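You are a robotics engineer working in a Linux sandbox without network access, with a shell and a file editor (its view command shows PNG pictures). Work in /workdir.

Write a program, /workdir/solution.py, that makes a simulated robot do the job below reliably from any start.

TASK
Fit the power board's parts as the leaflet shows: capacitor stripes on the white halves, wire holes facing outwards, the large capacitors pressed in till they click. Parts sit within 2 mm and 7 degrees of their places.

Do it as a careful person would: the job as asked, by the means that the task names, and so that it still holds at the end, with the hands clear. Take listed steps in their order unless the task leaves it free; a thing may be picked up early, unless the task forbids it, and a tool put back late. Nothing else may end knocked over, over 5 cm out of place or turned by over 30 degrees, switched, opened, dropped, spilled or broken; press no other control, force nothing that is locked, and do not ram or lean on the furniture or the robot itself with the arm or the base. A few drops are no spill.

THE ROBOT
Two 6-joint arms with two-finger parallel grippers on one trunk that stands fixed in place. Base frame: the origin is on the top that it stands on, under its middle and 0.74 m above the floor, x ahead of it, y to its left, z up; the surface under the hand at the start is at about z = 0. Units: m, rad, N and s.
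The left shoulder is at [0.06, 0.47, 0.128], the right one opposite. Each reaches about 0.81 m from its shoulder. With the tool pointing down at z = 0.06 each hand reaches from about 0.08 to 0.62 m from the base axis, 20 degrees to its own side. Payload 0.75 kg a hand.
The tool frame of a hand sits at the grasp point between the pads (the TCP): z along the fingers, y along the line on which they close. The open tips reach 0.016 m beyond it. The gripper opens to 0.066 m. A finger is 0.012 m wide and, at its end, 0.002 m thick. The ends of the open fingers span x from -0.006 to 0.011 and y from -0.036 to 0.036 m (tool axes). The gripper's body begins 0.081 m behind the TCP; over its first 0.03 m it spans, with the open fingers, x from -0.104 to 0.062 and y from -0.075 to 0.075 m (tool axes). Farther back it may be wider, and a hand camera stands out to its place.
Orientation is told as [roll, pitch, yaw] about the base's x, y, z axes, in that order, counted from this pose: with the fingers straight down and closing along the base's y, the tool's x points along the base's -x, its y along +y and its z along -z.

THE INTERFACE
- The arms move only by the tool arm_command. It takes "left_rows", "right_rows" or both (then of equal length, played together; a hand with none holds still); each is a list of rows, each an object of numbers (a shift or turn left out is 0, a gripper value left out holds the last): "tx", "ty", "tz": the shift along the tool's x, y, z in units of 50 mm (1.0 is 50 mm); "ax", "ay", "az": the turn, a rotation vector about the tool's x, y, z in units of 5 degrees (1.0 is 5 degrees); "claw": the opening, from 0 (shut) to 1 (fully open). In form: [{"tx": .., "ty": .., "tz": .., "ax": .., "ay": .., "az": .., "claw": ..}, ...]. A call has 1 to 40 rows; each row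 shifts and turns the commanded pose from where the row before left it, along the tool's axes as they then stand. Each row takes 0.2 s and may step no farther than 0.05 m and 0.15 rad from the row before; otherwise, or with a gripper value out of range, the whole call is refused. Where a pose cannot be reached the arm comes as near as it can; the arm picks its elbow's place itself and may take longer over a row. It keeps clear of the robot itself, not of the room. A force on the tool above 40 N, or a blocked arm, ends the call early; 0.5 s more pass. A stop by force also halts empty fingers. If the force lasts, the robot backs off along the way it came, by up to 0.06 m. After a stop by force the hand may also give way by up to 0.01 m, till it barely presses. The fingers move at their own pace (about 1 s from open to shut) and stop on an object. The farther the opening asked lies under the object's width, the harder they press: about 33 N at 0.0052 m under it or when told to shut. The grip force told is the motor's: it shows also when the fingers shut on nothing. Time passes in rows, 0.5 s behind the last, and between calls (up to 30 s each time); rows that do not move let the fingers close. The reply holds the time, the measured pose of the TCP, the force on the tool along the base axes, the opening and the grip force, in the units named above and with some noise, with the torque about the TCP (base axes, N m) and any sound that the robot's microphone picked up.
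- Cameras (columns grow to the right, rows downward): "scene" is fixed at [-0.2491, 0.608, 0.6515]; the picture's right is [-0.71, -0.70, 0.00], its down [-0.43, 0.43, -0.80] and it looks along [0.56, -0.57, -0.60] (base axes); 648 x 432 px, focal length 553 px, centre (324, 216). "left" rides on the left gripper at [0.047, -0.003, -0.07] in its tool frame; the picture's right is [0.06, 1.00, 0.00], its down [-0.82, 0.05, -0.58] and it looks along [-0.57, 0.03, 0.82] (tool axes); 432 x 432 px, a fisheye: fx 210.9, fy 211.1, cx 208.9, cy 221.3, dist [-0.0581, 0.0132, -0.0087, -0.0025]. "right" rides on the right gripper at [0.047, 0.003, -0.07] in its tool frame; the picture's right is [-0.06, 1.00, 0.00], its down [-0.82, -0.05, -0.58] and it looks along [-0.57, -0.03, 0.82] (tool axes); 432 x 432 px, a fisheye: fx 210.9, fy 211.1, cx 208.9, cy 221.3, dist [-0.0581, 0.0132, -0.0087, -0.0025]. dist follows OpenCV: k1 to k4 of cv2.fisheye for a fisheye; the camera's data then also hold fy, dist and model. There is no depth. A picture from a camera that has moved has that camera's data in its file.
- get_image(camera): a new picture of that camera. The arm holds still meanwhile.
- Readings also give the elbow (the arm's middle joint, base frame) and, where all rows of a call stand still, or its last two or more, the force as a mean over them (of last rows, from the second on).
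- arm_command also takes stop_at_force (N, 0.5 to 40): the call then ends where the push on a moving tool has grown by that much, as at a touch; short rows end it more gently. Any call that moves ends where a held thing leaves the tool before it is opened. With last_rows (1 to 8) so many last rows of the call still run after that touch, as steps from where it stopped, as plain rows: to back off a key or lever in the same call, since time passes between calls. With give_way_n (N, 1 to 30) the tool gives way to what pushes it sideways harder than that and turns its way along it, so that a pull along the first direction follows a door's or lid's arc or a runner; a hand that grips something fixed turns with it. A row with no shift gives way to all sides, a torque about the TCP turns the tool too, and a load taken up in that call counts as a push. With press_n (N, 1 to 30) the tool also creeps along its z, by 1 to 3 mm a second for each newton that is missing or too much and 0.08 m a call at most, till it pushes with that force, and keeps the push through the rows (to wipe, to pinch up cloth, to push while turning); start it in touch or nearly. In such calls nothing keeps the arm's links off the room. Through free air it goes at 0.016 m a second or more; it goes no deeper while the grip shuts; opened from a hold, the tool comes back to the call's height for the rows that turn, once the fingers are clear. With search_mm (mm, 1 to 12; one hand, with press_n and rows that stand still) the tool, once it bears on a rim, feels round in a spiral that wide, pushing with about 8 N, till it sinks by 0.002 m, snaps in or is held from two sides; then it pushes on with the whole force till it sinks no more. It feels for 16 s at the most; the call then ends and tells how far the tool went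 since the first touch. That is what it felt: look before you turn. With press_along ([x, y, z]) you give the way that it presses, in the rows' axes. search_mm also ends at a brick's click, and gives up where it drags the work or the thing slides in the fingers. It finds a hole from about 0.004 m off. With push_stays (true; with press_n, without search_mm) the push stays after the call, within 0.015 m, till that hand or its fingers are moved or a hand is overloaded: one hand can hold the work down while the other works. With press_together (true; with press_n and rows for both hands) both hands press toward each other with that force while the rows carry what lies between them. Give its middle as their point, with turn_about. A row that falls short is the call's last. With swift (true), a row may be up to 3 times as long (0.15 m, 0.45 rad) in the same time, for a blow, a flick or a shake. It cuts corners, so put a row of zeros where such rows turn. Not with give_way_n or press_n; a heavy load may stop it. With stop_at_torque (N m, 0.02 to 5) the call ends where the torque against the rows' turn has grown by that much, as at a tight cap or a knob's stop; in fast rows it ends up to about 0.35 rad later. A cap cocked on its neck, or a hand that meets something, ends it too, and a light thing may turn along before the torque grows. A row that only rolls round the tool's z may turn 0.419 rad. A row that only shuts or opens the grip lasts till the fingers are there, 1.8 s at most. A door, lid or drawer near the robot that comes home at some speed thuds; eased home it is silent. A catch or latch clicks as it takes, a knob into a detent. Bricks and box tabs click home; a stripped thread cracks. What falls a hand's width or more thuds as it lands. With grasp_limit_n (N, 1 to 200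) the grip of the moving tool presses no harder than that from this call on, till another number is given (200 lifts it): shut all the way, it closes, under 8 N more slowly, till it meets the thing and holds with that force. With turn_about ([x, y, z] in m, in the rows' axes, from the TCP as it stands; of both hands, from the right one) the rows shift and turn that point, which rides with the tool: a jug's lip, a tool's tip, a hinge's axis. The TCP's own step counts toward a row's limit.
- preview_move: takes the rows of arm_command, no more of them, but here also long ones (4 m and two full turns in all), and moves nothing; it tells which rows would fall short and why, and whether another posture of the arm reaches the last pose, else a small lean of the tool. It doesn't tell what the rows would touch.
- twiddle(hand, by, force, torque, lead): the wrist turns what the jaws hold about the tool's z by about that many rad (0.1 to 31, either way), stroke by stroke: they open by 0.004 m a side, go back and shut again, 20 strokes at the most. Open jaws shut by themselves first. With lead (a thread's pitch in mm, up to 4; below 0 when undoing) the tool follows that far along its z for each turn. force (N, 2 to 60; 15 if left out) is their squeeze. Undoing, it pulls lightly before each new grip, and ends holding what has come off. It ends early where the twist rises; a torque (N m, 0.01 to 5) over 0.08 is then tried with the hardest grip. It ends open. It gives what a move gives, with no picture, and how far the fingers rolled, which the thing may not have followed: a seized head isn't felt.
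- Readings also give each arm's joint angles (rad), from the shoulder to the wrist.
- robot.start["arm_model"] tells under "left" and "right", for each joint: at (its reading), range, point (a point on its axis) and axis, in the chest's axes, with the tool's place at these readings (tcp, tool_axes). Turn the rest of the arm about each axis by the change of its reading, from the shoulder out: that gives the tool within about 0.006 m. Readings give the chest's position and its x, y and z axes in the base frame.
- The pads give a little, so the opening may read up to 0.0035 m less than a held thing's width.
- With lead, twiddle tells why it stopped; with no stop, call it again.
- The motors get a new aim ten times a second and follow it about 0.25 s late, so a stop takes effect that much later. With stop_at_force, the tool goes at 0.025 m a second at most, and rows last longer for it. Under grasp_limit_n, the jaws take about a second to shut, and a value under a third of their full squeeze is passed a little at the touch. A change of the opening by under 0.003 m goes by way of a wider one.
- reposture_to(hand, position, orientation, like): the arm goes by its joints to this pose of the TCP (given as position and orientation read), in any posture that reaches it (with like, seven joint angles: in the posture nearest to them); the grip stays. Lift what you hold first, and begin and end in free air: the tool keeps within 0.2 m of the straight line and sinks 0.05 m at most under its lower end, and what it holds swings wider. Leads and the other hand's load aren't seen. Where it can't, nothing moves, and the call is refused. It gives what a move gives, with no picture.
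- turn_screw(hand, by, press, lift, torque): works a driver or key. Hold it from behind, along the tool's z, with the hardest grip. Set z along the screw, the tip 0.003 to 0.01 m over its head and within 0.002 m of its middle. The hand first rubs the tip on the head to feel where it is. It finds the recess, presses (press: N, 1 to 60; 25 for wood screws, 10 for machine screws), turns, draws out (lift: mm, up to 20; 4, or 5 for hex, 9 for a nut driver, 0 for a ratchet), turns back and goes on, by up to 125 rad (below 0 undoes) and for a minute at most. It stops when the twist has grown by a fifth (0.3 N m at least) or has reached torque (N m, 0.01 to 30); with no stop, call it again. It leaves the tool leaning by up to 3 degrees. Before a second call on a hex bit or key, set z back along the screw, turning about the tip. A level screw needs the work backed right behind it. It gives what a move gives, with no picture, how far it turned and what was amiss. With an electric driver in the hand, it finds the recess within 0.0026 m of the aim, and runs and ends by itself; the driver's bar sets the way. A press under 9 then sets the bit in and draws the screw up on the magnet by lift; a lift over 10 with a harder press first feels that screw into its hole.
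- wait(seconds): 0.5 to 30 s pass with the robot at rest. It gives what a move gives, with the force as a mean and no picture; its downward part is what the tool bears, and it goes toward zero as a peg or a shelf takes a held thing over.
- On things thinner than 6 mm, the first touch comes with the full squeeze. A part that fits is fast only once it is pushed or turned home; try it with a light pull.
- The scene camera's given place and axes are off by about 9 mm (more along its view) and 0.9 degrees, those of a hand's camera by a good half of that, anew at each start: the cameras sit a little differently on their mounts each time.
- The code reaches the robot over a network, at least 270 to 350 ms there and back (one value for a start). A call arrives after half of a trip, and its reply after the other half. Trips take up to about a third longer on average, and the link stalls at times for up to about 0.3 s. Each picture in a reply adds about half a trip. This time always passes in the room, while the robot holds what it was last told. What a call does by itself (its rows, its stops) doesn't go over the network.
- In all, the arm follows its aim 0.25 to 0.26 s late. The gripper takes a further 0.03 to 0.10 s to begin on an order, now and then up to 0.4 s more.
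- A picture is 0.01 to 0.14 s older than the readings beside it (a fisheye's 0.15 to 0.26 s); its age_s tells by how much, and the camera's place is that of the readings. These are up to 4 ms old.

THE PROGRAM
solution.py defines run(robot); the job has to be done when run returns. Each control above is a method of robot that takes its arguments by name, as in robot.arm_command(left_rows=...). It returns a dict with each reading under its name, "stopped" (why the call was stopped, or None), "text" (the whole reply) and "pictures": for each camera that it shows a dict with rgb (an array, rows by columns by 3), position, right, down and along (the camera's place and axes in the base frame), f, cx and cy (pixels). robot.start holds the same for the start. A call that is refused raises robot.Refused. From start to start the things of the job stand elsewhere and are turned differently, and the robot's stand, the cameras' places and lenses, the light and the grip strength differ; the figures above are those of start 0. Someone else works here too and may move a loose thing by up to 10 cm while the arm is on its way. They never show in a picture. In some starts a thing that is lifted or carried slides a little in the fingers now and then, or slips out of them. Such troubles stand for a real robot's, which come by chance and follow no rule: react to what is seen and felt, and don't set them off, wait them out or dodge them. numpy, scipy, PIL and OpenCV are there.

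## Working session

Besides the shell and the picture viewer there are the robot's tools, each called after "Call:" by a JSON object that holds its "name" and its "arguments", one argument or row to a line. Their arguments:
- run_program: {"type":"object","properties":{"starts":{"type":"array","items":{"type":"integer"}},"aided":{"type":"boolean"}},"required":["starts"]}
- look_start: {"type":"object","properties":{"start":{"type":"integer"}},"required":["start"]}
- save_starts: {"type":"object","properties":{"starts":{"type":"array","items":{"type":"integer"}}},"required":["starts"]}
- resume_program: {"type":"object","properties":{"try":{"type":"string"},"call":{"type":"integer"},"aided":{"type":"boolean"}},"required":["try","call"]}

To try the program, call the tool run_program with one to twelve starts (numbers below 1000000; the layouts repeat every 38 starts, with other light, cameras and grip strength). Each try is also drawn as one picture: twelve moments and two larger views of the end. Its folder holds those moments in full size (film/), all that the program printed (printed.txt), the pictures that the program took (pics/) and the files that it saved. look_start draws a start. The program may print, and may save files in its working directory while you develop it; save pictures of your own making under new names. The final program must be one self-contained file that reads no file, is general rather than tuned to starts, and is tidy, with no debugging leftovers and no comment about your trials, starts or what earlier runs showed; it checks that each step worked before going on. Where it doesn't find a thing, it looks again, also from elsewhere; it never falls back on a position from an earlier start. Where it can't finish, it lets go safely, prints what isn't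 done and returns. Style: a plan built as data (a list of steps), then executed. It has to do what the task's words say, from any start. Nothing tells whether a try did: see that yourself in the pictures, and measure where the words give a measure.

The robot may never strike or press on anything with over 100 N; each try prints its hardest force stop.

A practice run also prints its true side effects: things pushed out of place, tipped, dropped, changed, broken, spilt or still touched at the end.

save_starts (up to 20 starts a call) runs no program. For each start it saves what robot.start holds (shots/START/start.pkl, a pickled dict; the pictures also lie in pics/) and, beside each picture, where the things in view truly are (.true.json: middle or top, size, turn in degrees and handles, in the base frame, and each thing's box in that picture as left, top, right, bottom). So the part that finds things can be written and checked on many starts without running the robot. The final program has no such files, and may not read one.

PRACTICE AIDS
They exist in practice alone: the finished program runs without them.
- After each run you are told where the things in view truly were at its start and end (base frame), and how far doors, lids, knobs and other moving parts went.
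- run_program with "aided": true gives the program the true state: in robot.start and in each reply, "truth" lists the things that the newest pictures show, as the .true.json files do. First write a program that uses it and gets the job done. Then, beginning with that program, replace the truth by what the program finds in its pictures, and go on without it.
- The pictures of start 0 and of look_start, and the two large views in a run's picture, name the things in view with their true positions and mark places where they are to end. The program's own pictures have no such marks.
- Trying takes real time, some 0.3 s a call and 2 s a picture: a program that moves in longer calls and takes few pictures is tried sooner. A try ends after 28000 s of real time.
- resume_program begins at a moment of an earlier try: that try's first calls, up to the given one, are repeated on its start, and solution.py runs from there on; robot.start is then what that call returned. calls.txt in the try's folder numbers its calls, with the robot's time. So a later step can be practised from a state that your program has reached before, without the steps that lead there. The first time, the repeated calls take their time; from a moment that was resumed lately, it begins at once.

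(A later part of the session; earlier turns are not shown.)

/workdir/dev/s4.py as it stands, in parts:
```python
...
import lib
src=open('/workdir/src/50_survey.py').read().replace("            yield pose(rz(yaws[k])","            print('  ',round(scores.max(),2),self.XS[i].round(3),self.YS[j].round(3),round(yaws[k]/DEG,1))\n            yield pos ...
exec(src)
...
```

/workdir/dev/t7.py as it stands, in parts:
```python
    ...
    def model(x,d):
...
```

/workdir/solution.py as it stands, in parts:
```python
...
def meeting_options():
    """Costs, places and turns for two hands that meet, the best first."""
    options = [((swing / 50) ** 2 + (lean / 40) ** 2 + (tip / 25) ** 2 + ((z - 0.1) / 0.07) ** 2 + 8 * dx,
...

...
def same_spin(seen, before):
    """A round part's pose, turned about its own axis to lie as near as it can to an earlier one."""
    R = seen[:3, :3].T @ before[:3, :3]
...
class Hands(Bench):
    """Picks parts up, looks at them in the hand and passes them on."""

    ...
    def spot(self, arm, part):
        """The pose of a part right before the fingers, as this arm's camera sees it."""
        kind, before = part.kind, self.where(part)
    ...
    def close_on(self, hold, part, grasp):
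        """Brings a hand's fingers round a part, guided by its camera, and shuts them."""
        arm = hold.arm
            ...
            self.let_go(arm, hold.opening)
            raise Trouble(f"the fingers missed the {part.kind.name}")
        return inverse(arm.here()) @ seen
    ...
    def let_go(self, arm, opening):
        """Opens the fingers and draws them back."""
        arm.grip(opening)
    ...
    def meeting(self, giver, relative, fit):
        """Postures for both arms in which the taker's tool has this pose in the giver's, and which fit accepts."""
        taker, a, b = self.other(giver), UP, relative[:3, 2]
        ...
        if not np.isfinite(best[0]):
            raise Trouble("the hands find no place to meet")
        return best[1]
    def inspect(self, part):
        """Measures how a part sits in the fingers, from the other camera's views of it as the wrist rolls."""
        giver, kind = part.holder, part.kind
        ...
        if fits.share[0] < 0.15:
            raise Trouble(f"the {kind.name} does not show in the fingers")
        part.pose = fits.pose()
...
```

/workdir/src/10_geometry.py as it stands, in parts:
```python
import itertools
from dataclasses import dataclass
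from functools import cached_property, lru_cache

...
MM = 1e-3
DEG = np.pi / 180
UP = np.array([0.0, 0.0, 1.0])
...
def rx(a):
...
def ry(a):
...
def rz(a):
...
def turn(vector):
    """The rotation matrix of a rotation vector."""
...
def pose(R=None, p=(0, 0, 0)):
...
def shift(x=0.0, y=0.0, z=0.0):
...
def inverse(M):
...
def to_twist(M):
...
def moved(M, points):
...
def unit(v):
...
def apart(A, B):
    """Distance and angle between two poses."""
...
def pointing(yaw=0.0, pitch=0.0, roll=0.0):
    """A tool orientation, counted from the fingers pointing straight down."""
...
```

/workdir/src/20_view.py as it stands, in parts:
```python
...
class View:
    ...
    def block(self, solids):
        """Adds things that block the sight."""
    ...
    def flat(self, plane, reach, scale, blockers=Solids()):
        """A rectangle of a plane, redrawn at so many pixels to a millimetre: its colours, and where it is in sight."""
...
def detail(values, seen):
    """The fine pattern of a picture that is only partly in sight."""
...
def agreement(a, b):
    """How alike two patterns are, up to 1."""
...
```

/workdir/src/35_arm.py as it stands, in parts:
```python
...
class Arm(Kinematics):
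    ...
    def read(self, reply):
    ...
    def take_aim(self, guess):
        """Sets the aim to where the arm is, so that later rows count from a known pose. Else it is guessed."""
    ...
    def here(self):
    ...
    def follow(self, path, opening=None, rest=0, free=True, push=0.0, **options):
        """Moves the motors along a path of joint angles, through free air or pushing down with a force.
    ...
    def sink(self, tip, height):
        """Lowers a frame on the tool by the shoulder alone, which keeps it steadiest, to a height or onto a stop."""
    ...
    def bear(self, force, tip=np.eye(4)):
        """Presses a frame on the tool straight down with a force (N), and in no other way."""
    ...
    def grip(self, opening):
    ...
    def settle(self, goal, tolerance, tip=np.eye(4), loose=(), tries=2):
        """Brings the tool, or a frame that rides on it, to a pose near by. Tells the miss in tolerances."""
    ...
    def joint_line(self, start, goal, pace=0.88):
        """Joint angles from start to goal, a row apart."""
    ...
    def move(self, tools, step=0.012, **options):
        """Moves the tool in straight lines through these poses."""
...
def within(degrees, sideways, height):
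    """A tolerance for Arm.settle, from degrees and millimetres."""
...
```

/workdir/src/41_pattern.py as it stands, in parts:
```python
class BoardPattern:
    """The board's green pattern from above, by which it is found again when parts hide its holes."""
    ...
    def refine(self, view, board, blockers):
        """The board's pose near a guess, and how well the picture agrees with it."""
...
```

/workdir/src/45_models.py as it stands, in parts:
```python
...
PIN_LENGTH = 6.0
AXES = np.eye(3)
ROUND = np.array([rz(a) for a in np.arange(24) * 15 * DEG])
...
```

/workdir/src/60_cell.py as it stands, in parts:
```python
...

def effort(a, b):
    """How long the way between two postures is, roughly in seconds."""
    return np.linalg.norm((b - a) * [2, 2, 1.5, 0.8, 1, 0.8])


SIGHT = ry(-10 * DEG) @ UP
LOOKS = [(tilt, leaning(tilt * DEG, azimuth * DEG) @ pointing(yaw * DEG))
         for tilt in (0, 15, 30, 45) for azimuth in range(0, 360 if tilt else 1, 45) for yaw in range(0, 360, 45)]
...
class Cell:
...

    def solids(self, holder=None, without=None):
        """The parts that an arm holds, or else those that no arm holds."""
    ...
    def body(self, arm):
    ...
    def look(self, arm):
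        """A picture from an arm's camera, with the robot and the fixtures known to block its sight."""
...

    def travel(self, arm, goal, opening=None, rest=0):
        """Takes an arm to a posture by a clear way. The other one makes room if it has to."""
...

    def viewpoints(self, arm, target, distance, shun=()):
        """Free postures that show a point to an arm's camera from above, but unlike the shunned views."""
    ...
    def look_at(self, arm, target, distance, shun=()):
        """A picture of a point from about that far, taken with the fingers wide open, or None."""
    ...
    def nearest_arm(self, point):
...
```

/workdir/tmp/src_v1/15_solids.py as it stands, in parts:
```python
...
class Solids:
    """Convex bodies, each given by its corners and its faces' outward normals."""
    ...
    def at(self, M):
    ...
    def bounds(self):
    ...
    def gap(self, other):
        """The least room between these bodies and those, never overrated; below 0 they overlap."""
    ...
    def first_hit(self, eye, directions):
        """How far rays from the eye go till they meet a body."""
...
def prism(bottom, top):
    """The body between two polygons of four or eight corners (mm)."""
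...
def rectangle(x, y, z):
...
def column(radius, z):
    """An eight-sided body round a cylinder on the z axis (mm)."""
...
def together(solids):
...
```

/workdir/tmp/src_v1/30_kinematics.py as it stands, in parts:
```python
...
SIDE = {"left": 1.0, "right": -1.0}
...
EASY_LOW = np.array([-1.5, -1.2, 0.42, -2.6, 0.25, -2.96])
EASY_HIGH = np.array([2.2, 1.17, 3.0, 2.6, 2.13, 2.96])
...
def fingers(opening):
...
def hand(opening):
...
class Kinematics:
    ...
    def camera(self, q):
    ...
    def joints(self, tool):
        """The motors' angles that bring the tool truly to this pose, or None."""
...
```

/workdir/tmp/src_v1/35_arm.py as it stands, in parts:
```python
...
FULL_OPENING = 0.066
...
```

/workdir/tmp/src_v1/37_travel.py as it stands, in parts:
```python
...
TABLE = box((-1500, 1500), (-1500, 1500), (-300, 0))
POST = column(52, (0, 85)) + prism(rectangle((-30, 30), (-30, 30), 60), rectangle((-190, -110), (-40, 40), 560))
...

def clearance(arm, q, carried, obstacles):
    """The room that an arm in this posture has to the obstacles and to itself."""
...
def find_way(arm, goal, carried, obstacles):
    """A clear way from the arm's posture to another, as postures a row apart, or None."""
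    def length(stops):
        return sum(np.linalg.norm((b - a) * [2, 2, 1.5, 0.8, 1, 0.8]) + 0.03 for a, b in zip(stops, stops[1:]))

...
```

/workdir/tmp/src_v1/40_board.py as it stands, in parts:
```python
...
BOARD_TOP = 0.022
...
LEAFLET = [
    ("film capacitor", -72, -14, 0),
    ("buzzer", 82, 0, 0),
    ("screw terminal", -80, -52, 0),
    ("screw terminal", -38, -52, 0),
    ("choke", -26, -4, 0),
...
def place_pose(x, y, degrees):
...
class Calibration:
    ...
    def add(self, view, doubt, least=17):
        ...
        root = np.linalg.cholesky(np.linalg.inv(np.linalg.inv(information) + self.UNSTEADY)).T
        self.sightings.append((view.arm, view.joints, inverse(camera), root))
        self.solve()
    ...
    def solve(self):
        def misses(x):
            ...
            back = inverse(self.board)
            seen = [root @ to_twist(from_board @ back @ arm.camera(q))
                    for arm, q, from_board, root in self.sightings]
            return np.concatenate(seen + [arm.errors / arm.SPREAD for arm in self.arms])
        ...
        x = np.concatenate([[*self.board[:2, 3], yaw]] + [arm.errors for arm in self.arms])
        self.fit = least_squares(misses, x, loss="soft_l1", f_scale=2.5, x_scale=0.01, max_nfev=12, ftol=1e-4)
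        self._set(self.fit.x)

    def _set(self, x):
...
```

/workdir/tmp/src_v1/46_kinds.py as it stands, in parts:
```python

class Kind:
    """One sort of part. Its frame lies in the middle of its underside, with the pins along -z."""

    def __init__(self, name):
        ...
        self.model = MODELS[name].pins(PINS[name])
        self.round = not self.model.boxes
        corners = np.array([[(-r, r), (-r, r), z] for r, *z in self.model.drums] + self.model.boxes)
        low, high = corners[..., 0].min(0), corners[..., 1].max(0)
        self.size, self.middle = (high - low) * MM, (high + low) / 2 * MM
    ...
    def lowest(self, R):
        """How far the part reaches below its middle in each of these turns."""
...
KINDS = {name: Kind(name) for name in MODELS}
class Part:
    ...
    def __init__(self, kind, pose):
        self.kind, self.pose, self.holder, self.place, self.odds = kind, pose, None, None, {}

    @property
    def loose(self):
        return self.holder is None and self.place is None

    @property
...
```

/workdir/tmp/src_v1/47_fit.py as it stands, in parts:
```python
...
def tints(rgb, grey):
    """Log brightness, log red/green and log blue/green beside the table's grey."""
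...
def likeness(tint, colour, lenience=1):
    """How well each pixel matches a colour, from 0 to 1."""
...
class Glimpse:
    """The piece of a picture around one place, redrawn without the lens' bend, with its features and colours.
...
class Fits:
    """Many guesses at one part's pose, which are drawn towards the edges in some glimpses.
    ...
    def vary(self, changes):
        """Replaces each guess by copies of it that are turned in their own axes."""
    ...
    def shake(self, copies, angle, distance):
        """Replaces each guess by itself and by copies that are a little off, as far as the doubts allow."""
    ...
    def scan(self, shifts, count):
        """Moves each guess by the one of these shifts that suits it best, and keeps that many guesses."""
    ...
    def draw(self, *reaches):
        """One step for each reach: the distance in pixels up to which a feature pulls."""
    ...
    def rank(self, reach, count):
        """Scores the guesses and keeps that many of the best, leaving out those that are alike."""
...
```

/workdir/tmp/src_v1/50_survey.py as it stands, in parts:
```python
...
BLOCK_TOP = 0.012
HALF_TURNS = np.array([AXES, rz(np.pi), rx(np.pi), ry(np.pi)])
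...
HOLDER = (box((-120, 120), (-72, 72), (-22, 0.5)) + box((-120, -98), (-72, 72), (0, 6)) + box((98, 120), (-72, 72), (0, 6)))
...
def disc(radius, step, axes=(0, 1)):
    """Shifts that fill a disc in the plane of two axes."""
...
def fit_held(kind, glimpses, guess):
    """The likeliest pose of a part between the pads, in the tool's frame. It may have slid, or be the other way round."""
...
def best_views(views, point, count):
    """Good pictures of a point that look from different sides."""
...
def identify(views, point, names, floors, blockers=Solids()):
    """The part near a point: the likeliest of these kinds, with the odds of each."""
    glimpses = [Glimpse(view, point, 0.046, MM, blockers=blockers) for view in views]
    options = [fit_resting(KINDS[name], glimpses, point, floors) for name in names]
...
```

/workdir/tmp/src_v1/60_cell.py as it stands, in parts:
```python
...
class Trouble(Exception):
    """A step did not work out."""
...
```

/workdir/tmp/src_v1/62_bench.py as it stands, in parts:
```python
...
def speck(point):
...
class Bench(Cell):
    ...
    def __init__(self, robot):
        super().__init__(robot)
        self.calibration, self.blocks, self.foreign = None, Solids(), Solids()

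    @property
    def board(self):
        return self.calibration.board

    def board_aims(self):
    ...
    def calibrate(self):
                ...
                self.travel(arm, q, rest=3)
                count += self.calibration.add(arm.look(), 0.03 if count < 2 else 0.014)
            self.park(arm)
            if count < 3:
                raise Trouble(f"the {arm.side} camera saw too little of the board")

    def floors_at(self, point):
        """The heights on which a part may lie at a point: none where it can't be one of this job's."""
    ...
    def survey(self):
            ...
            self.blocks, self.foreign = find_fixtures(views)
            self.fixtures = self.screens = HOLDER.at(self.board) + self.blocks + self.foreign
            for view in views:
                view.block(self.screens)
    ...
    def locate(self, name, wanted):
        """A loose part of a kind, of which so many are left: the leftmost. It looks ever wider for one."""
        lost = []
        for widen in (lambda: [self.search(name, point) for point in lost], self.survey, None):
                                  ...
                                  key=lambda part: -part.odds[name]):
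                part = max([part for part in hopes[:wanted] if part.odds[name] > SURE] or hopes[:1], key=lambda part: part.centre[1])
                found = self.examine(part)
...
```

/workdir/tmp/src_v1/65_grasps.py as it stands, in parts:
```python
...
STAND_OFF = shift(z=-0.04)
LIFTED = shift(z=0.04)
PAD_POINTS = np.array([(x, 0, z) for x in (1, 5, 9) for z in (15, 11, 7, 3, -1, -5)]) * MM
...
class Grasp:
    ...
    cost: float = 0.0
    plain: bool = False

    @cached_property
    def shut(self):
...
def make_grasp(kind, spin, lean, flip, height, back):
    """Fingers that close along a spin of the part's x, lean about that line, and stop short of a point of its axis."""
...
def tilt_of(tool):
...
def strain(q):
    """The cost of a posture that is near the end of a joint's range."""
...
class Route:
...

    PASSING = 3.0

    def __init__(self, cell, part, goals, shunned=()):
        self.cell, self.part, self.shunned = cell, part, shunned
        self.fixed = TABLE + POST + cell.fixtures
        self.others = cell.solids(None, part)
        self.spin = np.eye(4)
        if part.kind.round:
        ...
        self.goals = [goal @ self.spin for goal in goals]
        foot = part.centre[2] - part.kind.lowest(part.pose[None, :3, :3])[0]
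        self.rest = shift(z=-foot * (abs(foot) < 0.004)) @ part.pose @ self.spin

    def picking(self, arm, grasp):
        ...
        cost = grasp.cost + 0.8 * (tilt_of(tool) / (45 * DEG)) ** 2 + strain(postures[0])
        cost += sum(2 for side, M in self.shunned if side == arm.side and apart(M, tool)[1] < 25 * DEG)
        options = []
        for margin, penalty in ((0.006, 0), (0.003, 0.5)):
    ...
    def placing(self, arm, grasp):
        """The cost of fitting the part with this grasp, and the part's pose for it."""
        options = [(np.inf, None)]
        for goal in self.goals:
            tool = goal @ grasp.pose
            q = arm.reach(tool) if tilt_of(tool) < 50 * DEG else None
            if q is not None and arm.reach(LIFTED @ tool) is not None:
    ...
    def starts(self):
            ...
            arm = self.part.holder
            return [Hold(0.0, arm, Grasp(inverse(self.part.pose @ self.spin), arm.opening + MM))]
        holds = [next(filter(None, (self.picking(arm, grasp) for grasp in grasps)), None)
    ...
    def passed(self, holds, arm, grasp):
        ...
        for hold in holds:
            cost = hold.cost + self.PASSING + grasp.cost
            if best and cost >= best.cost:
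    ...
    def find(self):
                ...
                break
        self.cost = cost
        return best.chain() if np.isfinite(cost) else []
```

```bash
cd /workdir; cat > dev/ed.py <<'EOF'
def edit(p, *pairs):
    p='/workdir/'+p; s=open(p).read()
    for a,b in pairs:
        assert s.count(a)==1,(p,a[:80],s.count(a)); s=s.replace(a,b)
    open(p,'w').write(s)
def between(p, a, b, new):
    p='/workdir/'+p; s=open(p).read(); assert s.count(a)==1,(a,s.count(a)); i=s.index(a); j=s.index(b,i) if b else len(s)
    open(p,'w').write(s[:i]+new+s[j:])
EOF
cd dev; python - <<'EOF'
from ed import *
between('src/60_cell.py','    def travel(self','    def viewpoints','''    def go(self, arm, goal, opening=None, rest=0):
        """Takes an arm to a posture if there is a clear way, and tells whether there was."""
        obstacles = self.scenery() + self.body(self.other(arm))
        cramped = opening and clearance(arm, arm.at, self.carried(arm, opening), obstacles) < 0.003
        early = None if cramped else opening
        way = find_way(arm, goal, self.carried(arm, early or 0.0), obstacles)
        if way:
            arm.follow(way, early, rest)
            if arm.aim_guessed:
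                arm.take_aim(arm.aim)
            if cramped:
                arm.grip(opening)
        return bool(way)

    def travel(self, arm, goal, opening=None, rest=0):
        """Takes an arm to a posture by a clear way. The other one makes room, unless it holds a part."""
        if goal is None:
            raise Trouble(f"the {arm.side} arm does not reach far enough")
        other = self.other(arm)
        stays = self.held(other) or self.is_parked(other)
        room = clearance(arm, goal, self.carried(arm, opening or 0.0), self.body(other))
        if (stays or room > 0.05) and self.go(arm, goal, opening, rest):
            return
        self.park(arm if stays else other)
        if not self.go(arm, goal, opening, rest):
            raise Trouble(f"no clear way for the {arm.side} arm")

    @staticmethod
    def parking(arm):
        return arm.joints(pose(pointing(), (0.27, 0.37 * SIDE[arm.side], 0.2)))

    def is_parked(self, arm):
        return effort(arm.at, self.parking(arm)) < 0.2

    def park(self, arm):
        for mover in (arm, self.other(arm), arm):
            if not self.is_parked(arm) and not self.is_parked(mover):
                self.go(mover, self.parking(mover))
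        if not self.is_parked(arm):
            raise Trouble(f"no clear way back for the {arm.side} arm")

''')
edit('src/60_cell.py',('''    def solids(self, holder=None''','''    def held(self, *arms):
        """The part that one of these arms holds, or None."""
        return next((part for part in self.parts if part.holder in arms), None)

    def solids(self, holder=None'''),
('''def effort(a, b):
    """How long the way between two postures is, roughly in seconds."""
    return np.linalg.norm((b - a) * [2, 2, 1.5, 0.8, 1, 0.8])


''',''))
edit('src/37_travel.py',('''def clearance(arm''','''def effort(a, b):
    """How long the way between two postures is, roughly in seconds."""
    return np.linalg.norm((b - a) * [2, 2, 1.5, 0.8, 1, 0.8])


def clearance(arm'''),('np.linalg.norm((b - a) * [2, 2, 1.5, 0.8, 1, 0.8]) + 0.03','effort(a, b) + 0.03'))
edit('src/40_board.py',('self.sightings.append((view.arm, view.joints, inverse(camera), root))','self.sightings.append((view, inverse(camera), root))'),
('''            seen = [root @ to_twist(from_board @ back @ arm.camera(q))
                    for arm, q, from_board, root in self.sightings]''','''            seen = [root @ to_twist(from_board @ back @ view.arm.camera(view.joints))
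                    for view, from_board, root in self.sightings]'''),
('''        self.fit = least_squares(misses, x, loss="soft_l1", f_scale=2.5, x_scale=0.01, max_nfev=12, ftol=1e-4)
        self._set(self.fit.x)
''','''        self._set(least_squares(misses, x, loss="soft_l1", f_scale=2.5, x_scale=0.01, max_nfev=12, ftol=1e-4).x)

    def views(self):
        """The pictures of the board, each with the camera's pose that its holes tell."""
        for view, from_board, _ in self.sightings:
            view.pose = self.board @ inverse(from_board)
        return [view for view, _, _ in self.sightings]
'''))
edit('src/46_kinds.py',('''        self.kind, self.pose, self.holder, self.place, self.odds = kind, pose, None, None, {}

    @property
    def loose(self):
        return self.holder is None and self.place is None
''','''        self.kind, self.pose, self.odds = kind, pose, {kind.name: 1.0}
        self.holder, self.fitted = None, False
        self.width, self.measured, self.passes, self.troubles = 0.0, False, 0, 0

    @property
    def loose(self):
        return not self.holder and not self.fitted

    @property
    def foot(self):
        """The height of its lowest point."""
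        return self.centre[2] - self.kind.lowest(self.pose[None, :3, :3])[0]
'''),
('''        self.round = not self.model.boxes
''','''        self.round = not self.model.boxes
        self.turns = (0, 180) if name in UNPOLARISED else (0,)
'''),
('''

class Kind:''','''
UNPOLARISED = ("film capacitor", "buzzer", "choke")


class Kind:'''))
edit('src/50_survey.py',('glimpses = [Glimpse(view, point, 0.046, MM, blockers=blockers) for view in views]','glimpses = [Glimpse(view, point, 0.046, MM, blockers=blockers, lenience=1 + (floors == [BOARD_TOP])) for view in views]'))
edit('src/62_bench.py',('''        self.calibration, self.blocks, self.foreign = None, Solids(), Solids()

    @property
    def board(self):
        return self.calibration.board
''','''        self.calibration, self.pattern, self.board_in_doubt = None, None, False
        self.blocks, self.foreign = Solids(), Solids()

    @property
    def board(self):
        return self.calibration.board

    def move_board(self, board):
        """Notes a new pose of the board, with its holder and the parts in it."""
        for part in self.parts:
            if part.fitted:
                part.pose = board @ inverse(self.board) @ part.pose
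        self.calibration.board = board
        self.fixtures = self.screens = HOLDER.at(board) + self.blocks + self.foreign

    def track_board(self, view):
        """Makes sure from a hand's picture that the board is where it was, and follows small shifts."""
        held = self.solids(view.arm).at(view.arm.here())
        board, agreed = self.pattern.refine(view, self.board, self.solids() + held)
        if agreed < 0.52:
            self.board_in_doubt = True
            raise Trouble("the board does not show where it was")
        self.move_board(board)

    def find_board(self):
        """Looks for the board anew, from above and from changing sides."""
        arm, views = next(arm for arm in self.arms[::-1] if not self.held(arm)), []
        for _ in range(4):
            before = self.board
            view = self.look_at(arm, before[:3, 3], 0.21, views)
            if view:
                views.append(view)
                board, agreed = self.pattern.search(view, before, self.solids())
                if agreed > 0.4:
                    self.move_board(board)
                    if agreed > 0.52 and apart(before, board)[0] < 0.01:
                        self.board_in_doubt = False
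                        return
        raise Trouble("the board was not found again")
'''),
('count += self.calibration.add(arm.look(), 0.03','count += self.calibration.add(self.look(arm), 0.03'),
('''camera saw too little of the board")
''','''camera saw too little of the board")
        self.pattern = BoardPattern(self.calibration.views(), self.board)
'''),
('''            self.fixtures = self.screens = HOLDER.at(self.board) + self.blocks + self.foreign
            for view''','''            self.move_board(self.board)
            for view'''),
('''        """A loose part of a kind, of which so many are left: the leftmost. It looks ever wider for one."""
        lost = []''','''        """A loose part of a kind of which so many are left: one on the board, else the leftmost. It looks ever wider."""
        def precedence(part):
            return self.floors_at(part.centre) == [BOARD_TOP], part.centre[1]

        lost = []'''),
('or hopes[:1], key=lambda part: part.centre[1])','or hopes[:1], key=precedence)'))
edit('src/65_grasps.py',('LIFTED = shift(z=0.04)','LIFTED = shift(z=0.046)'),
('''    PASSING = 3.0

    def __init__(self, cell, part, goals, shunned=()):
        self.cell, self.part, self.shunned = cell, part, shunned
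        self.fixed = TABLE + POST + cell.fixtures
        self.others = cell.solids(None, part)
''','''    def __init__(self, cell, part, goals=()):
        self.cell, self.part, self.passing = cell, part, 3.0 + 1.5 * part.passes
        self.fixed = TABLE + POST + cell.fixtures + together(other.solids() for other in cell.parts if other.fitted)
        self.others = together(other.solids() for other in cell.parts if other.loose and other is not part)
'''),
('''        foot = part.centre[2] - part.kind.lowest(part.pose[None, :3, :3])[0]
        self.rest = shift(z=-foot * (abs(foot) < 0.004)) @ part.pose @ self.spin
''','''        self.rest = shift(z=-part.foot * (abs(part.foot) < 0.004)) @ part.pose @ self.spin
'''),
('''        cost += sum(2 for side, M in self.shunned if side == arm.side and apart(M, tool)[1] < 25 * DEG)
''','''        cost += 2 * sum(distance < 0.03 and angle < 25 * DEG for distance, angle in (apart(M, tool) for M in self.cell.tried))
'''),
('''        """The cost of fitting the part with this grasp, and the part's pose for it."""
        options = [(np.inf, None)]
        for goal in self.goals:
            tool = goal @ grasp.pose
            q = arm.reach(tool) if tilt_of(tool) < 50 * DEG else None''','''        """The cost of fitting the part with this grasp, and the part's pose for it. A grasp once made may be worse."""
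        options = [(np.inf, None)]
        for goal in self.goals:
            tool = shift(z=0.003 * grasp.made) @ goal @ grasp.pose
            q = arm.reach(tool) if tilt_of(tool) < (48 + 7 * grasp.made) * DEG else None'''),
('    plain: bool = False\n','    plain: bool = False\n    made: bool = False\n'),
('arm.opening + MM))]','arm.opening + MM, made=True))]'),
('        self.cost = cost\n',''))
p='/workdir/src/65_grasps.py'; s=open(p).read().replace('self.PASSING','self.passing'); open(p,'w').write(s)
EOF
cat > ../src/70_handling.py <<'EOF'


# ---------------------------------------------------------------- handling a part

ROLLS = np.array([-135, -45, 45, 135]) * DEG
ROLLING_HAND = column(118, (-145, -84)) + column(84, (-225, -62)) + prism(
    rectangle((-45, 45), (-45, 45), -64), rectangle((-30, 30), (-30, 30), 20))
FINGERTIPS = shift(x=0.005, z=0.016)
SHADED = 2.5


def meeting_options():
    """Costs, places and turns for two hands that meet, the best first."""
    options = [((swing / 50) ** 2 + (lean / 40) ** 2 + (tip / 25) ** 2 + ((z - 0.1) / 0.07) ** 2 + 8 * dx,
                np.array([dx, 0, z]), rz(swing * DEG) @ ry(lean * DEG) @ rx(tip * DEG))
               for swing in (0, 20, -20, 40, -40, 60, -60) for lean in (0, 22, -22, 45, -45, 90, -90, 180)
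               for tip in (0, 15, -15) for z in (0.1, 0.135, 0.18, 0.25) for dx in (0, 0.04, 0.12)]
    return sorted(options, key=lambda option: option[0])


MEETINGS = meeting_options()


def same_spin(seen, before):
    """A round part's pose, turned about its own axis to lie as near as it can to an earlier one."""
    R = seen[:3, :3].T @ before[:3, :3]
    return seen @ pose(rz(np.arctan2(R[1, 0] - R[0, 1], R[0, 0] + R[1, 1])))


class Hands(Bench):
    """Picks parts up, looks at them in the hand and passes them on."""

    def __init__(self, robot):
        super().__init__(robot)
        self.tried = []

    @staticmethod
    def where(part):
        return part.holder.here() @ part.pose if part.holder else part.pose

    def spot(self, arm, part):
        """The pose of a part right before the fingers, as this arm's camera sees it."""
        kind, before = part.kind, self.where(part)
        centre, reach = moved(before, kind.middle), 0.01 if part.holder else 0.007
        glimpse = Glimpse(self.look(arm), centre, kind.radius + 0.02, 0.1 * MM, blockers=self.solids(None, part), lenience=2)
        doubt = [0.05] * 3 + [0.004] * 3 if part.holder else [0.03, 0.03, 0.1, 0.004, 0.004, 0.0012]
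        fits = Fits(kind, [glimpse], before[:3, :3], centre, doubt).shake(8, 0.05, 0.002)
        fits.scan(disc(reach, 0.001) @ glimpse.axes.T, 8).draw(3, 2).shake(4, 0.04, 0.001).draw(2, 1.5, 1.2, 1).rank(1, 1)
        if fits.share[0] < 0.25 or np.linalg.norm(fits.centre[0] - centre) > reach + 0.002 * bool(part.holder):
            raise Trouble(f"the {kind.name} does not show where it was")
        return same_spin(fits.pose(), before) if kind.round else fits.pose()

    def close_on(self, hold, part, grasp):
        """Brings a hand's fingers round a part, guided by its camera, and shuts them."""
        arm = hold.arm
        self.travel(arm, arm.reach(self.where(part) @ grasp @ STAND_OFF), hold.opening, rest=2)
        seen = self.spot(arm, part)
        tool = seen @ grasp
        arm.move([tool @ shift(z=-0.028), tool @ shift(z=-0.004)], rest=1, stop_at_force=30)
        arm.move([tool], rest=1)
        if arm.settle(tool, within(2.5, 1.3, 1)) > 4:
            raise Trouble(f"the fingers did not get round the {part.kind.name}")
        arm.grip(0.0)
        if not -0.0045 < arm.opening - hold.grasp.width < 0.002:
            self.let_go(arm, hold.opening)
            raise Trouble(f"the fingers missed the {part.kind.name}")
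        part.pose, part.holder, part.width, part.measured = inverse(arm.here()) @ seen, arm, arm.opening, False
        part.pose = shift(y=-part.centre[1]) @ part.pose

    @staticmethod
    def let_go(arm, opening):
        """Opens the fingers and draws them back."""
        arm.grip(opening)
        arm.move([arm.here() @ STAND_OFF], step=0.02, rest=1)

    def release(self, part):
        """Leaves a held part where it is."""
        arm = part.holder
        arm.bear(0)
        part.pose, part.holder = self.where(part), None
        self.let_go(arm, part.width + 0.008)

    def pick(self, hold, part, spin):
        grasp = spin @ hold.grasp.pose
        self.tried.append(part.pose @ grasp)
        self.close_on(hold, part, grasp)
        hold.arm.move([LIFTED @ hold.arm.here()])

    def slide(self, part, view):
        """How far a part has slid in the fingers, across the sight of its hand's camera."""
        glimpse = Glimpse(view, part.centre, part.kind.radius + 0.014, MM, part.holder.here(), lenience=SHADED)
        steps = np.arange(-8, 8.1, 0.25)[:, None] * MM * unit(np.cross(glimpse.axes[:, 2], AXES[1]))
        fits = Fits(part.kind, [glimpse], [part.pose[:3, :3]] * len(steps), part.centre + steps, 1.0).rank(1.2, 1)
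        return np.linalg.norm(fits.centre[0] - part.centre) if fits.share[0] > 0.1 else np.inf

    def meeting(self, giver, relative, fit):
        """Postures for both arms in which the taker's tool has this pose in the giver's, and which fit accepts."""
        taker, a, b = self.other(giver), UP, relative[:3, 2]
        across = unit(a - b)
        down = unit(a + b + 1e-3 * np.cross(across, AXES[0] + AXES[1] / 3))
        own = np.stack([np.cross(across, down), across, down], 1)
        ideal = np.diag([-giver.sign, giver.sign, -1.0]) @ own.T
        ground = np.array([max(self.board[0, 3] - 0.125, 0.1), 0, 0])
        scenery, best = self.scenery(), (np.inf, None)
        for cost, place, turned in MEETINGS:
            if cost >= best[0]:
                break
            tool = pose(turned @ ideal, ground + place)
            mine = giver.joints(tool)
            theirs = None if mine is None else taker.reach(tool @ relative)
            if theirs is not None:
                cost += strain(theirs) + fit(mine, theirs, scenery)
                best = min(best, (cost, (mine, theirs)), key=lambda option: option[0])
        if not np.isfinite(best[0]):
            raise Trouble("the hands find no place to meet")
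        return best[1]

    def inspect(self, part):
        """Measures how a part sits in the fingers, from the other camera's views of it as the wrist rolls."""
        giver, kind = part.holder, part.kind
        taker = self.other(giver)
        R = ry((140, 115, 150)[part.troubles % 3] * DEG)
        relative = pose(R, UP * part.centre[2] - R @ (SIGHT * 0.12 + taker.mount[:3, 3]))

        def fit(mine, theirs, scenery):
            if np.any(mine[:5] < EASY_LOW[:5]) or np.any(mine[:5] > EASY_HIGH[:5]):
                return np.inf
            rolling = ROLLING_HAND + part.solids()
            room = min(clearance(giver, mine, rolling, scenery), clearance(taker, theirs, hand(FULL_OPENING), scenery))
            return strain(np.r_[mine[:5], 0]) if room > 0.012 else np.inf

        mine, theirs = self.meeting(giver, relative, fit)
        rolls = (ROLLS + (0, 25, -25)[part.troubles % 3] * DEG)[::1 if giver.at[5] < 0 else -1]
        self.travel(giver, np.r_[mine[:5], rolls[0]], rest=2)
        self.travel(taker, theirs, FULL_OPENING, rest=2)
        glimpses = [Glimpse(self.look(giver), part.centre, kind.radius + 0.02, 0.15 * MM, giver.here(), lenience=2)]
        for roll in rolls:
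            if roll != rolls[0]:
                giver.follow(giver.joint_line(giver.at, np.r_[giver.at[:5], roll]), rest=2)
            glimpses.append(Glimpse(self.look(taker), part.centre, kind.radius + 0.022, 0.15 * MM, giver.here(), True, lenience=2))
        fits = fit_held(kind, glimpses, part.pose)
        if fits.share[0] < 0.2:
            raise Trouble(f"the {kind.name} does not show in the fingers")
        part.pose, part.measured = fits.pose(), True

    def hand_over(self, hold, part, spin):
        giver, taker, grasp = part.holder, hold.arm, spin @ hold.grasp.pose
        relative = part.pose @ grasp

        def fit(mine, theirs, scenery):
            tool = giver.tool(mine)
            back, away = taker.reach(tool @ relative @ STAND_OFF), giver.reach(tool @ STAND_OFF)
            if back is None or away is None or giver.reach(tool) is None:
                return np.inf
            carried = self.carried(giver), hand(hold.opening)
            room = min(clearance(giver, mine, carried[0], scenery), clearance(taker, theirs, carried[1], scenery),
                       clearance(giver, away, carried[0], scenery), clearance(taker, back, carried[1], scenery))
            return strain(mine) if room > 0.012 else np.inf

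        self.travel(giver, self.meeting(giver, relative, fit)[0], rest=1)
        if self.slide(part, self.look(giver)) > 0.002:
            self.inspect(part)
            return
        self.close_on(hold, part, grasp)
        part.passes += 1
        self.let_go(giver, giver.opening + 0.01)

    def put_down(self, part):
        """Lays a held part on a free place of the table."""
        arm, options = part.holder, []
        load, things = self.carried(arm, part.width + 0.008), self.scenery()[1:] + arm.base
        for x, y in itertools.product(np.arange(0.1, 0.45, 0.05), np.arange(0.05, 0.45, 0.05) * SIDE[arm.side]):
            room = column(20, (0, 30)).at(shift(x, y)).gap(things)
            for tilt, R in LOOKS if room > 0.01 else ():
                depth, own = (-solids.at(pose(R)).bounds[0][:, 2].min() for solids in (load, part.solids()))
                options.append((tilt / 45 + (depth - own) / 0.003 - room / 0.02, pose(R, (x, y, depth + 0.0015))))
        for _, tool in sorted(options, key=lambda option: option[0]):
            postures = [arm.reach(M) for M in (LIFTED @ tool, tool, tool @ STAND_OFF)]
            if all(q is not None and clearance(arm, q, load, things) > 0.008 for q in postures):
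                self.travel(arm, postures[0])
                arm.move([tool], rest=1, free=False)
                self.release(part)
                return
        raise Trouble(f"no free place for the {part.kind.name}")

    def poking(self, part, points):
        """An arm, and its tool's poses that bring the shut fingertips to these points at a part, or None."""
        scenery, options = self.scenery(part), []
        for arm, (tilt, R) in itertools.product(self.arms, LOOKS):
            tools = [pose(R, point) @ inverse(FINGERTIPS) for point in points]
            postures = [arm.reach(M) for M in [LIFTED @ tools[0]] + tools]
            if all(q is not None for q in postures):
                cost = tilt / 15 + strain(postures[1]) + 0.1 * effort(arm.at, postures[0])
                options.append((cost, arm, tools, postures))
        for _, arm, tools, postures in sorted(options, key=lambda option: option[0]):
            if all(clearance(arm, q, hand(0.0), scenery) > 0.002 for q in postures):
                return arm, tools
        return None

    def shove(self, part):
        """Pushes a part that can't be grasped where it lies to where it has more room."""
        things, solids = self.scenery(part)[1:] + together(arm.base for arm in self.arms), part.solids()
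        inward = unit((self.nearest_arm(part.centre).shoulder + (0.2, 0, 0) - part.centre) * [1, 1, 0])

        def promise(way):
            return min(solids.at(shift(*way * 0.035 + UP * 0.003)).gap(things), 0.02) + 0.004 * way @ inward

        for way in sorted(ROUND[::2, :, 0], key=promise, reverse=True):
            behind = ((part.centre - solids.corners) @ way).max() + 0.012
            start = (part.centre - way * behind) * [1, 1, 0] + UP * (max(part.foot, 0) + 0.005)
            plan = self.poking(part, [start, start + way * 0.04])
            if plan:
                arm, tools = plan
                self.travel(arm, arm.reach(LIFTED @ tools[0]), 0.0)
                arm.move(tools + [shift(*-way * 0.008) @ LIFTED @ tools[1]], step=0.006, stop_at_force=25)
                part.pose = shift(*way * 0.032) @ part.pose
                return
        raise Trouble(f"there is no way to get at the {part.kind.name}")
EOF
cat > ../src/72_blocks.py <<'EOF'


# ---------------------------------------------------------------- parts that stick in a block

# Rounds of rocking. Each stroke: its side, how far the part has risen (mm), and the push that holds the block (N).
PRY = [(1, 0, 12), (-1, 0, 12), (0, 3, 6)]
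WIGGLE = [(1, 2, 0), (-1, 3, 0), (1, 4.5, 0), (-1, 6, 0), (0, 7, 0)]
ROCKING = [PRY, WIGGLE, PRY + WIGGLE]


def rocked(grasp, angle, rise):
    """The tool's pose in a part's first frame, when it has tipped that part onto an edge under one finger."""
    axis = np.cross(UP, grasp.pose[:3, 1])
    return shift(z=rise + grasp.width / 2 * abs(np.sin(angle))) @ pose(turn(axis * angle)) @ grasp.pose


class Puller(Hands):
    """Gets parts out of a block that would come up with them."""

    def block_under(self, part):
        """The block on which a part stands upright, or None."""
        blocks = (self.blocks[i:i + 1] for i in range(len(self.blocks.corners)))
        stands = part.pose[2, 2] > 0.85 and part.foot > 0.003
        return next((block for block in blocks if stands and block.gap(speck(part.pose[:3, 3])) < 0.006), None)

    def swing(self, route, hold, side):
        """How far a hold can tip a part to one side."""
        for angle in np.array([34, 28, 22, 16]) * DEG:
            postures = [hold.arm.reach(route.rest @ rocked(hold.grasp, side * angle * share, 0.001)) for share in (1, 0.5)]
            if all(q is not None and abs(q - postures[0]).max() < 1 and
                   clearance(hold.arm, q, hand(hold.grasp.width), route.fixed + route.others) > 0.001 for q in postures):
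                return angle
        return 0.0

    def rocking_hold(self, route, block):
        """The best deep hold for rocking a part along its pins and along the block, with its swing to each side."""
        kind, options = route.part.kind, []
        height = max(kind.shoulder - 0.019, min(kind.shoulder - 0.003, 0.012))
        pins, middle = moved(inverse(route.spin), kind.pins), route.rest[:3, 3] * [1, 1, 0] + UP * 0.006
        for arm, spin, lean, flip in itertools.product(self.arms, range(0, 180, 30 if kind.round else 90),
                                                       (0, 15, -15, 30, -30), (1, -1)):
            hold = route.picking(arm, make_grasp(kind, spin, lean, flip, height, 0.0))
            if hold:
                across = hold.grasp.pose[:3, 1]
                way = unit(route.rest[:3, :3] @ across * [1, 1, 0])
                span = 1 - sum(min(block.first_hit(middle - way * side / 2, way[None] * side)[0], 0.5) for side in (1, -1))
                swings = {side: self.swing(route, hold, side) for side in (1, -1)}
                cost = (hold.cost + 2 * max(0.0, 1 - span / 0.16) - 0.5 * np.ptp(pins @ across) / np.ptp(pins, axis=0).max()
                        - 3 * sum(swings.values()))
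                options.append((cost, hold, swings))
        return min(options, key=lambda option: option[0])[1:] if options else (None, None)

    def comes_free(self, part, tool):
        """Lifts a part a little, and tells from two pictures whether its block stays down."""
        arm, patterns, sights = part.holder, [], []
        plane = shift(*(tool @ part.pose)[:2, 3], BLOCK_TOP)
        for height in (0.008, 0.019):
            arm.move([shift(z=height) @ tool], step=0.004, free=False, rest=2)
            blockers = self.solids() + part.solids().at(arm.here())
            rgb, seen = self.look(arm).flat(plane, (80, 80), 1.0, blockers)
            patterns.append(tints(140 * rgb, np.full(3, 140.0)))
            sights.append(seen)
        pink = cv2.dilate(np.maximum(*(likeness(tint, "pink", 1.5) for tint in patterns)), np.ones((7, 7))) > 0.5
        seen = sights[0] * sights[1]
        before, after = (np.stack([detail(tint[..., 0], seen), 3 * detail(tint[..., 1], seen)]) * pink for tint in patterns)
        return agreement(before, after) > 0.7

    def pull_out(self, part, block):
        """Takes a part off a block. If its pins stick, it is rocked till they come out."""
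        route = Route(self, part)
        hold, swings = self.rocking_hold(route, block)
        if not hold:
            raise Trouble(f"there is no room to rock the {part.kind.name}")
        arm, grasp = hold.arm, hold.grasp
        rounds = ROCKING if part.foot < BLOCK_TOP - 0.002 else [[]] + ROCKING
        self.tried.append(route.rest @ grasp.pose)
        self.close_on(hold, part, route.spin @ grasp.pose)
        tool = arm.here()
        frame, free = tool @ inverse(grasp.pose), False
        try:
            for strokes in rounds:
                now = np.zeros(2)
                for side, rise, push in strokes:
                    then = np.array([side * swings.get(side, 0), rise * MM])
                    steps = np.linspace(now, then, 2 + int(abs(then - now)[0] / (6 * DEG)))[1:]
                    arm.move([frame @ rocked(grasp, *step) for step in steps], free=False, push=push, rest=1)
                    now = then
                free = self.comes_free(part, tool)
                if free:
                    break
                arm.move([shift(z=0.002) @ tool], step=0.004, free=False)
        finally:
            if not free:
                self.release(part)
        if not free:
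            raise Trouble(f"the {part.kind.name} sticks in its block")
        arm.move([LIFTED @ tool])
        self.inspect(part)
EOF
cat > ../src/75_fitting.py <<'EOF'


# ---------------------------------------------------------------- fitting a part to the board

PIN_DEPTH = PIN_LENGTH * MM
PIN_TIPS = shift(z=-PIN_DEPTH)
CLICKING = "large capacitor"


@dataclass(eq=False)
class Place:
    """A place of the leaflet, the part that is in it, and whether that was seen to sit well."""
    name: str
    x: float
    y: float
    degrees: float
    part: Part = None
    clicked: bool = False
    done: bool = False

    def __str__(self):
        return f"the {self.name} at ({self.x}, {self.y}) mm of the board"

    def poses(self, board):
        """The poses in which a part is right here."""
        return [board @ place_pose(self.x, self.y, self.degrees + angle) for angle in KINDS[self.name].turns]


class HoleSearch:
    """Where the holes may lie beside the aim, after the pins have missed them at some points."""

    STEP = 0.25 * MM
    GRID = np.stack(np.meshgrid(*[np.arange(-20, 21) * STEP] * 2), -1)

    def __init__(self):
        squared = (self.GRID ** 2).sum(-1)
        self.odds = np.exp(-squared / (2 * (0.7 * MM) ** 2)) + 0.04 * np.exp(-squared / (2 * (1.8 * MM) ** 2))

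    def missed(self, point):
        self.odds *= 1 - 0.9 / (1 + (np.linalg.norm(self.GRID - point, axis=-1) / MM) ** 8)

    def best(self):
        return self.GRID.reshape(-1, 2)[cv2.GaussianBlur(self.odds, (0, 0), 0.9 * MM / self.STEP).argmax()]


class Fitter(Puller):
    """Puts held parts into the board and sees to it that they sit well."""

    def peck(self, part, aim):
        """Sets a part's pins down lightly on a point of the board. Tells where their tips end up."""
        arm, tips = part.holder, part.pose @ PIN_TIPS
        arm.move([shift(z=0.005) @ aim @ inverse(tips)], rest=1)
        arm.settle(aim, within(1.3, 0.45, 0.45), tips, loose=(1,), tries=3)
        arm.sink(tips, aim[2, 3] - PIN_DEPTH)
        return (arm.here() @ tips)[:3, 3]

    def press(self, arm, tip, place):
        """Presses a part home: lightly, or ever harder till it clicks. A stop by force ends that."""
        with suppress(Trouble):
            for force in (10, 16, 21, 25) if place.name == CLICKING else (8,):
                if force < 12 or not arm.clicked:
                    arm.bear(force, tip)
        place.clicked |= arm.clicked

    def insert(self, part, place, goal):
        """Finds the holes with a held part's pins, presses it home and lets go."""
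        arm, local, search = part.holder, inverse(self.board) @ goal, HoleSearch()
        arm.clicked = place.clicked = False
        for count in range(12):
            if count % 3 == 0:
                above = shift(z=0.014) if count else LIFTED
                if count:
                    arm.move([above @ goal @ inverse(part.pose)], rest=1)
                else:
                    self.travel(arm, arm.reach(above @ goal @ inverse(part.pose)), rest=2)
                view = self.look(arm)
                self.track_board(view)
                goal = self.board @ local
                if self.slide(part, view) > 0.0011:
                    part.measured = False
                    arm.move([LIFTED @ goal @ inverse(part.pose)])
                    return
            tips = moved(inverse(goal), self.peck(part, goal @ shift(*search.best())))
            if tips[2] < -0.0025:
                break
            search.missed(tips[:2])
        else:
            self.board_in_doubt = True
            raise Trouble(f"the pins of the {place.name} did not find their holes")
        self.press(arm, part.pose, place)
        place.part, part.fitted = part, True
        self.release(part)

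    def seating(self, place, views):
        """Where a fitted part is seen to be, in its place's frame, or None if it does not show there."""
        part, kind = place.part, place.part.kind
        goal = min(place.poses(self.board), key=lambda goal: apart(goal, part.pose)[1])
        centre, neighbours = moved(goal, kind.middle), self.solids(None, part)
        glimpses = [Glimpse(view, centre, kind.radius + 0.016, 0.3 * MM, blockers=neighbours, lenience=SHADED) for view in views]
        fits = Fits(kind, glimpses, [goal[:3, :3]] * 4, centre + np.arange(4)[:, None] * 0.002 * UP, [0.08, 0.08, 0.05, 0.0015, 0.0015, 0.003])
        fits.vary(HALF_TURNS[:2]).shake(3, 0.06, 0.001)
        fits.bonus = 30.0 * (np.einsum("hij,ij->h", fits.R, goal[:3, :3]) > 2)
        fits.draw(3, 2, 1.5, 1.2, 1).rank(1, 1)
        if fits.share[0] < 0.25:
            return None
        return min((inverse(right) @ fits.pose() for right in place.poses(self.board)), key=lambda M: apart(M, np.eye(4))[1])

    def press_home(self, place, seen):
        """Presses on a fitted part's top with shut fingers."""
        part = place.part
        top = (place.poses(self.board)[0] @ shift(z=seen[2, 3] + part.kind.size[2]))[:3, 3]
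        plan = self.poking(part, [top + UP * 0.003])
        if plan:
            arm, (tool,) = plan
            self.travel(arm, arm.reach(LIFTED @ tool), 0.0)
            arm.move([tool], rest=1)
            arm.settle(tool, within(3, 1, 1.5))
            arm.clicked = False
            arm.sink(FINGERTIPS, top[2] - seen[2, 3] - 0.003)
            self.press(arm, FINGERTIPS, place)
            arm.move([LIFTED @ tool])

    def confirm(self, place, views=()):
        """Looks whether a part sits well. It is pressed if it stands high, and counts as loose again if it is astray."""
        views, point = list(views), moved(place.poses(self.board)[0], place.part.kind.middle)
        for pressed in (False, True):
            for count in (2, 4):
                for _ in range(count - len(views)):
                    views += filter(None, [self.look_at(self.nearest_arm(point), point, 0.13, views)])
                seen = self.seating(place, views)
                if seen is not None and sits_well(seen, 1.35 if pressed else 1):
                    break
            if seen is not None and sits_well(seen, 1.35 if pressed else 1) and (pressed or place.clicked or place.name != CLICKING):
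                place.done, place.part.pose = True, min(place.poses(self.board), key=lambda goal: apart(goal, place.part.pose)[1])
                return
            if pressed or seen is None or np.hypot(*seen[:2, 3]) > 0.003 or apart(seen, np.eye(4))[1] > 20 * DEG:
                break
            self.press_home(place, seen)
            views = []
        place.part.fitted, place.part, place.done = False, None, False
        self.board_in_doubt = True
        raise Trouble(f"{place} does not sit well")


def sits_well(seen, slack):
    distance, angle = apart(seen, np.eye(4))
    return distance < slack * 0.0014 and angle < slack * 5 * DEG
EOF
cat > ../src/80_job.py <<'EOF'


# ---------------------------------------------------------------- the job

class Job(Fitter):
    """The steps of the plan, and what to do when one of them fails."""

    def __init__(self, robot):
        super().__init__(robot)
        self.places = [Place(*entry) for entry in LEAFLET]

    def advance(self, place):
        """Makes the next move that brings a part to a place."""
        part = self.held(*self.arms)
        if part and (part.kind.name != place.name or part.troubles > 3):
            return self.put_down(part)
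        if self.board_in_doubt:
            return self.find_board()
        if place.part:
            return self.confirm(place)
        part = part or self.locate(place.name, sum(other.name == place.name and not other.part for other in self.places))
        if part.loose and (block := self.block_under(part)):
            return self.pull_out(part, block)
        route = Route(self, part, place.poses(self.board))
        holds = route.find()
        if part.loose:
            holds = holds or route.starts()
            return self.pick(holds[0], part, route.spin) if holds else self.shove(part)
        if not part.measured and (len(holds) < 2 or part.troubles):
            return self.inspect(part)
        if len(holds) > 1:
            return self.hand_over(holds[1], part, route.spin)
        if not holds:
            return self.put_down(part)
        return self.insert(part, place, route.placing(part.holder, holds[0].grasp)[1])

    def fit(self, place):
        for _ in range(16):
            if place.done:
                return
            self.advance(place)
        raise Trouble(f"no headway with {place}")

    def review(self):
        """Looks over the whole board from several sides, and again at any part that does not seem to sit well."""
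        views = []
        for x in (-0.06, 0.0, 0.06):
            point, pair = moved(self.board, (x, 0, 0.015)), []
            for _ in range(2):
                pair += filter(None, [self.look_at(self.nearest_arm(point), point, 0.16, pair)])
            views += pair
        self.track_board(views[-1])
        for place in self.places:
            if place.part:
                seen = self.seating(place, best_views(views, place.part.centre, 4))
                place.done = seen is not None and sits_well(seen, 1)

    def draw_back(self):
        """Frees both hands and takes them out of the way."""
        if part := self.held(*self.arms):
            self.put_down(part)
        for arm in self.arms:
            self.park(arm)

    def recover(self):
        """Gets the hands clear after a trouble, and looks for a part that has slipped out."""
        part, lost = self.held(*self.arms), False
        if part:
            part.troubles, part.measured = part.troubles + 1, False
            lost = part.holder.opening < part.width - 0.004
        if lost:
            part.pose, part.holder = self.where(part), None
            part.pose = shift(z=-part.foot) @ part.pose
        for arm in sorted(self.arms, key=lambda arm: bool(self.held(arm))):
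            if clearance(arm, arm.at, self.carried(arm), self.scenery() + self.body(self.other(arm))) < 0.012:
                with suppress(Trouble):
                    if self.held(arm):
                        arm.move([LIFTED @ arm.here()])
                    else:
                        self.let_go(arm, arm.opening + 0.006)
        for arm in self.arms:
            self.park(arm)
        if lost:
            self.search(part.kind.name, part.centre)

    def attempt(self, step):
        """Does a step, again and again if it fails. Tells whether it was done."""
        for _ in range(step.tries):
            try:
                step.action(*step.arguments)
                return True
            except (Trouble, self.robot.Refused) as trouble:
                print(f"{step.title}: {trouble}")
                with suppress(Trouble, self.robot.Refused):
                    self.recover()
        return False


@dataclass
class Step:
    """A step of the plan. Without one that is vital, those after it make no sense."""
    title: str
    action: Callable
    arguments: tuple = ()
    tries: int = 3
    vital: bool = False


def make_plan(job):
    return [
        Step("find the board and calibrate the arms", job.calibrate, vital=True),
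        Step("find the parts", job.survey, vital=True),
        *(Step(f"fit {place}", job.fit, (place,), tries=8) for place in job.places),
        Step("look over the board", job.review),
        *(Step(f"make sure of {place}", job.fit, (place,), tries=4) for place in job.places),
    ]


def run(robot):
    job = Job(robot)
    try:
        for step in make_plan(job):
            if not job.attempt(step) and step.vital:
                break
    finally:
        job.attempt(Step("draw the hands back", job.draw_back))
        undone = [str(place) for place in job.places if not place.done]
        print("Not done: " + "; ".join(undone) if undone else "All parts are fitted.")
EOF
python - <<'EOF'
from ed import *
edit('src/10_geometry.py',('from dataclasses import dataclass\n','from collections.abc import Callable\nfrom contextlib import suppress\nfrom dataclasses import dataclass\n'))
EOF
python -c "import lib"
```

```text
(no output)
```

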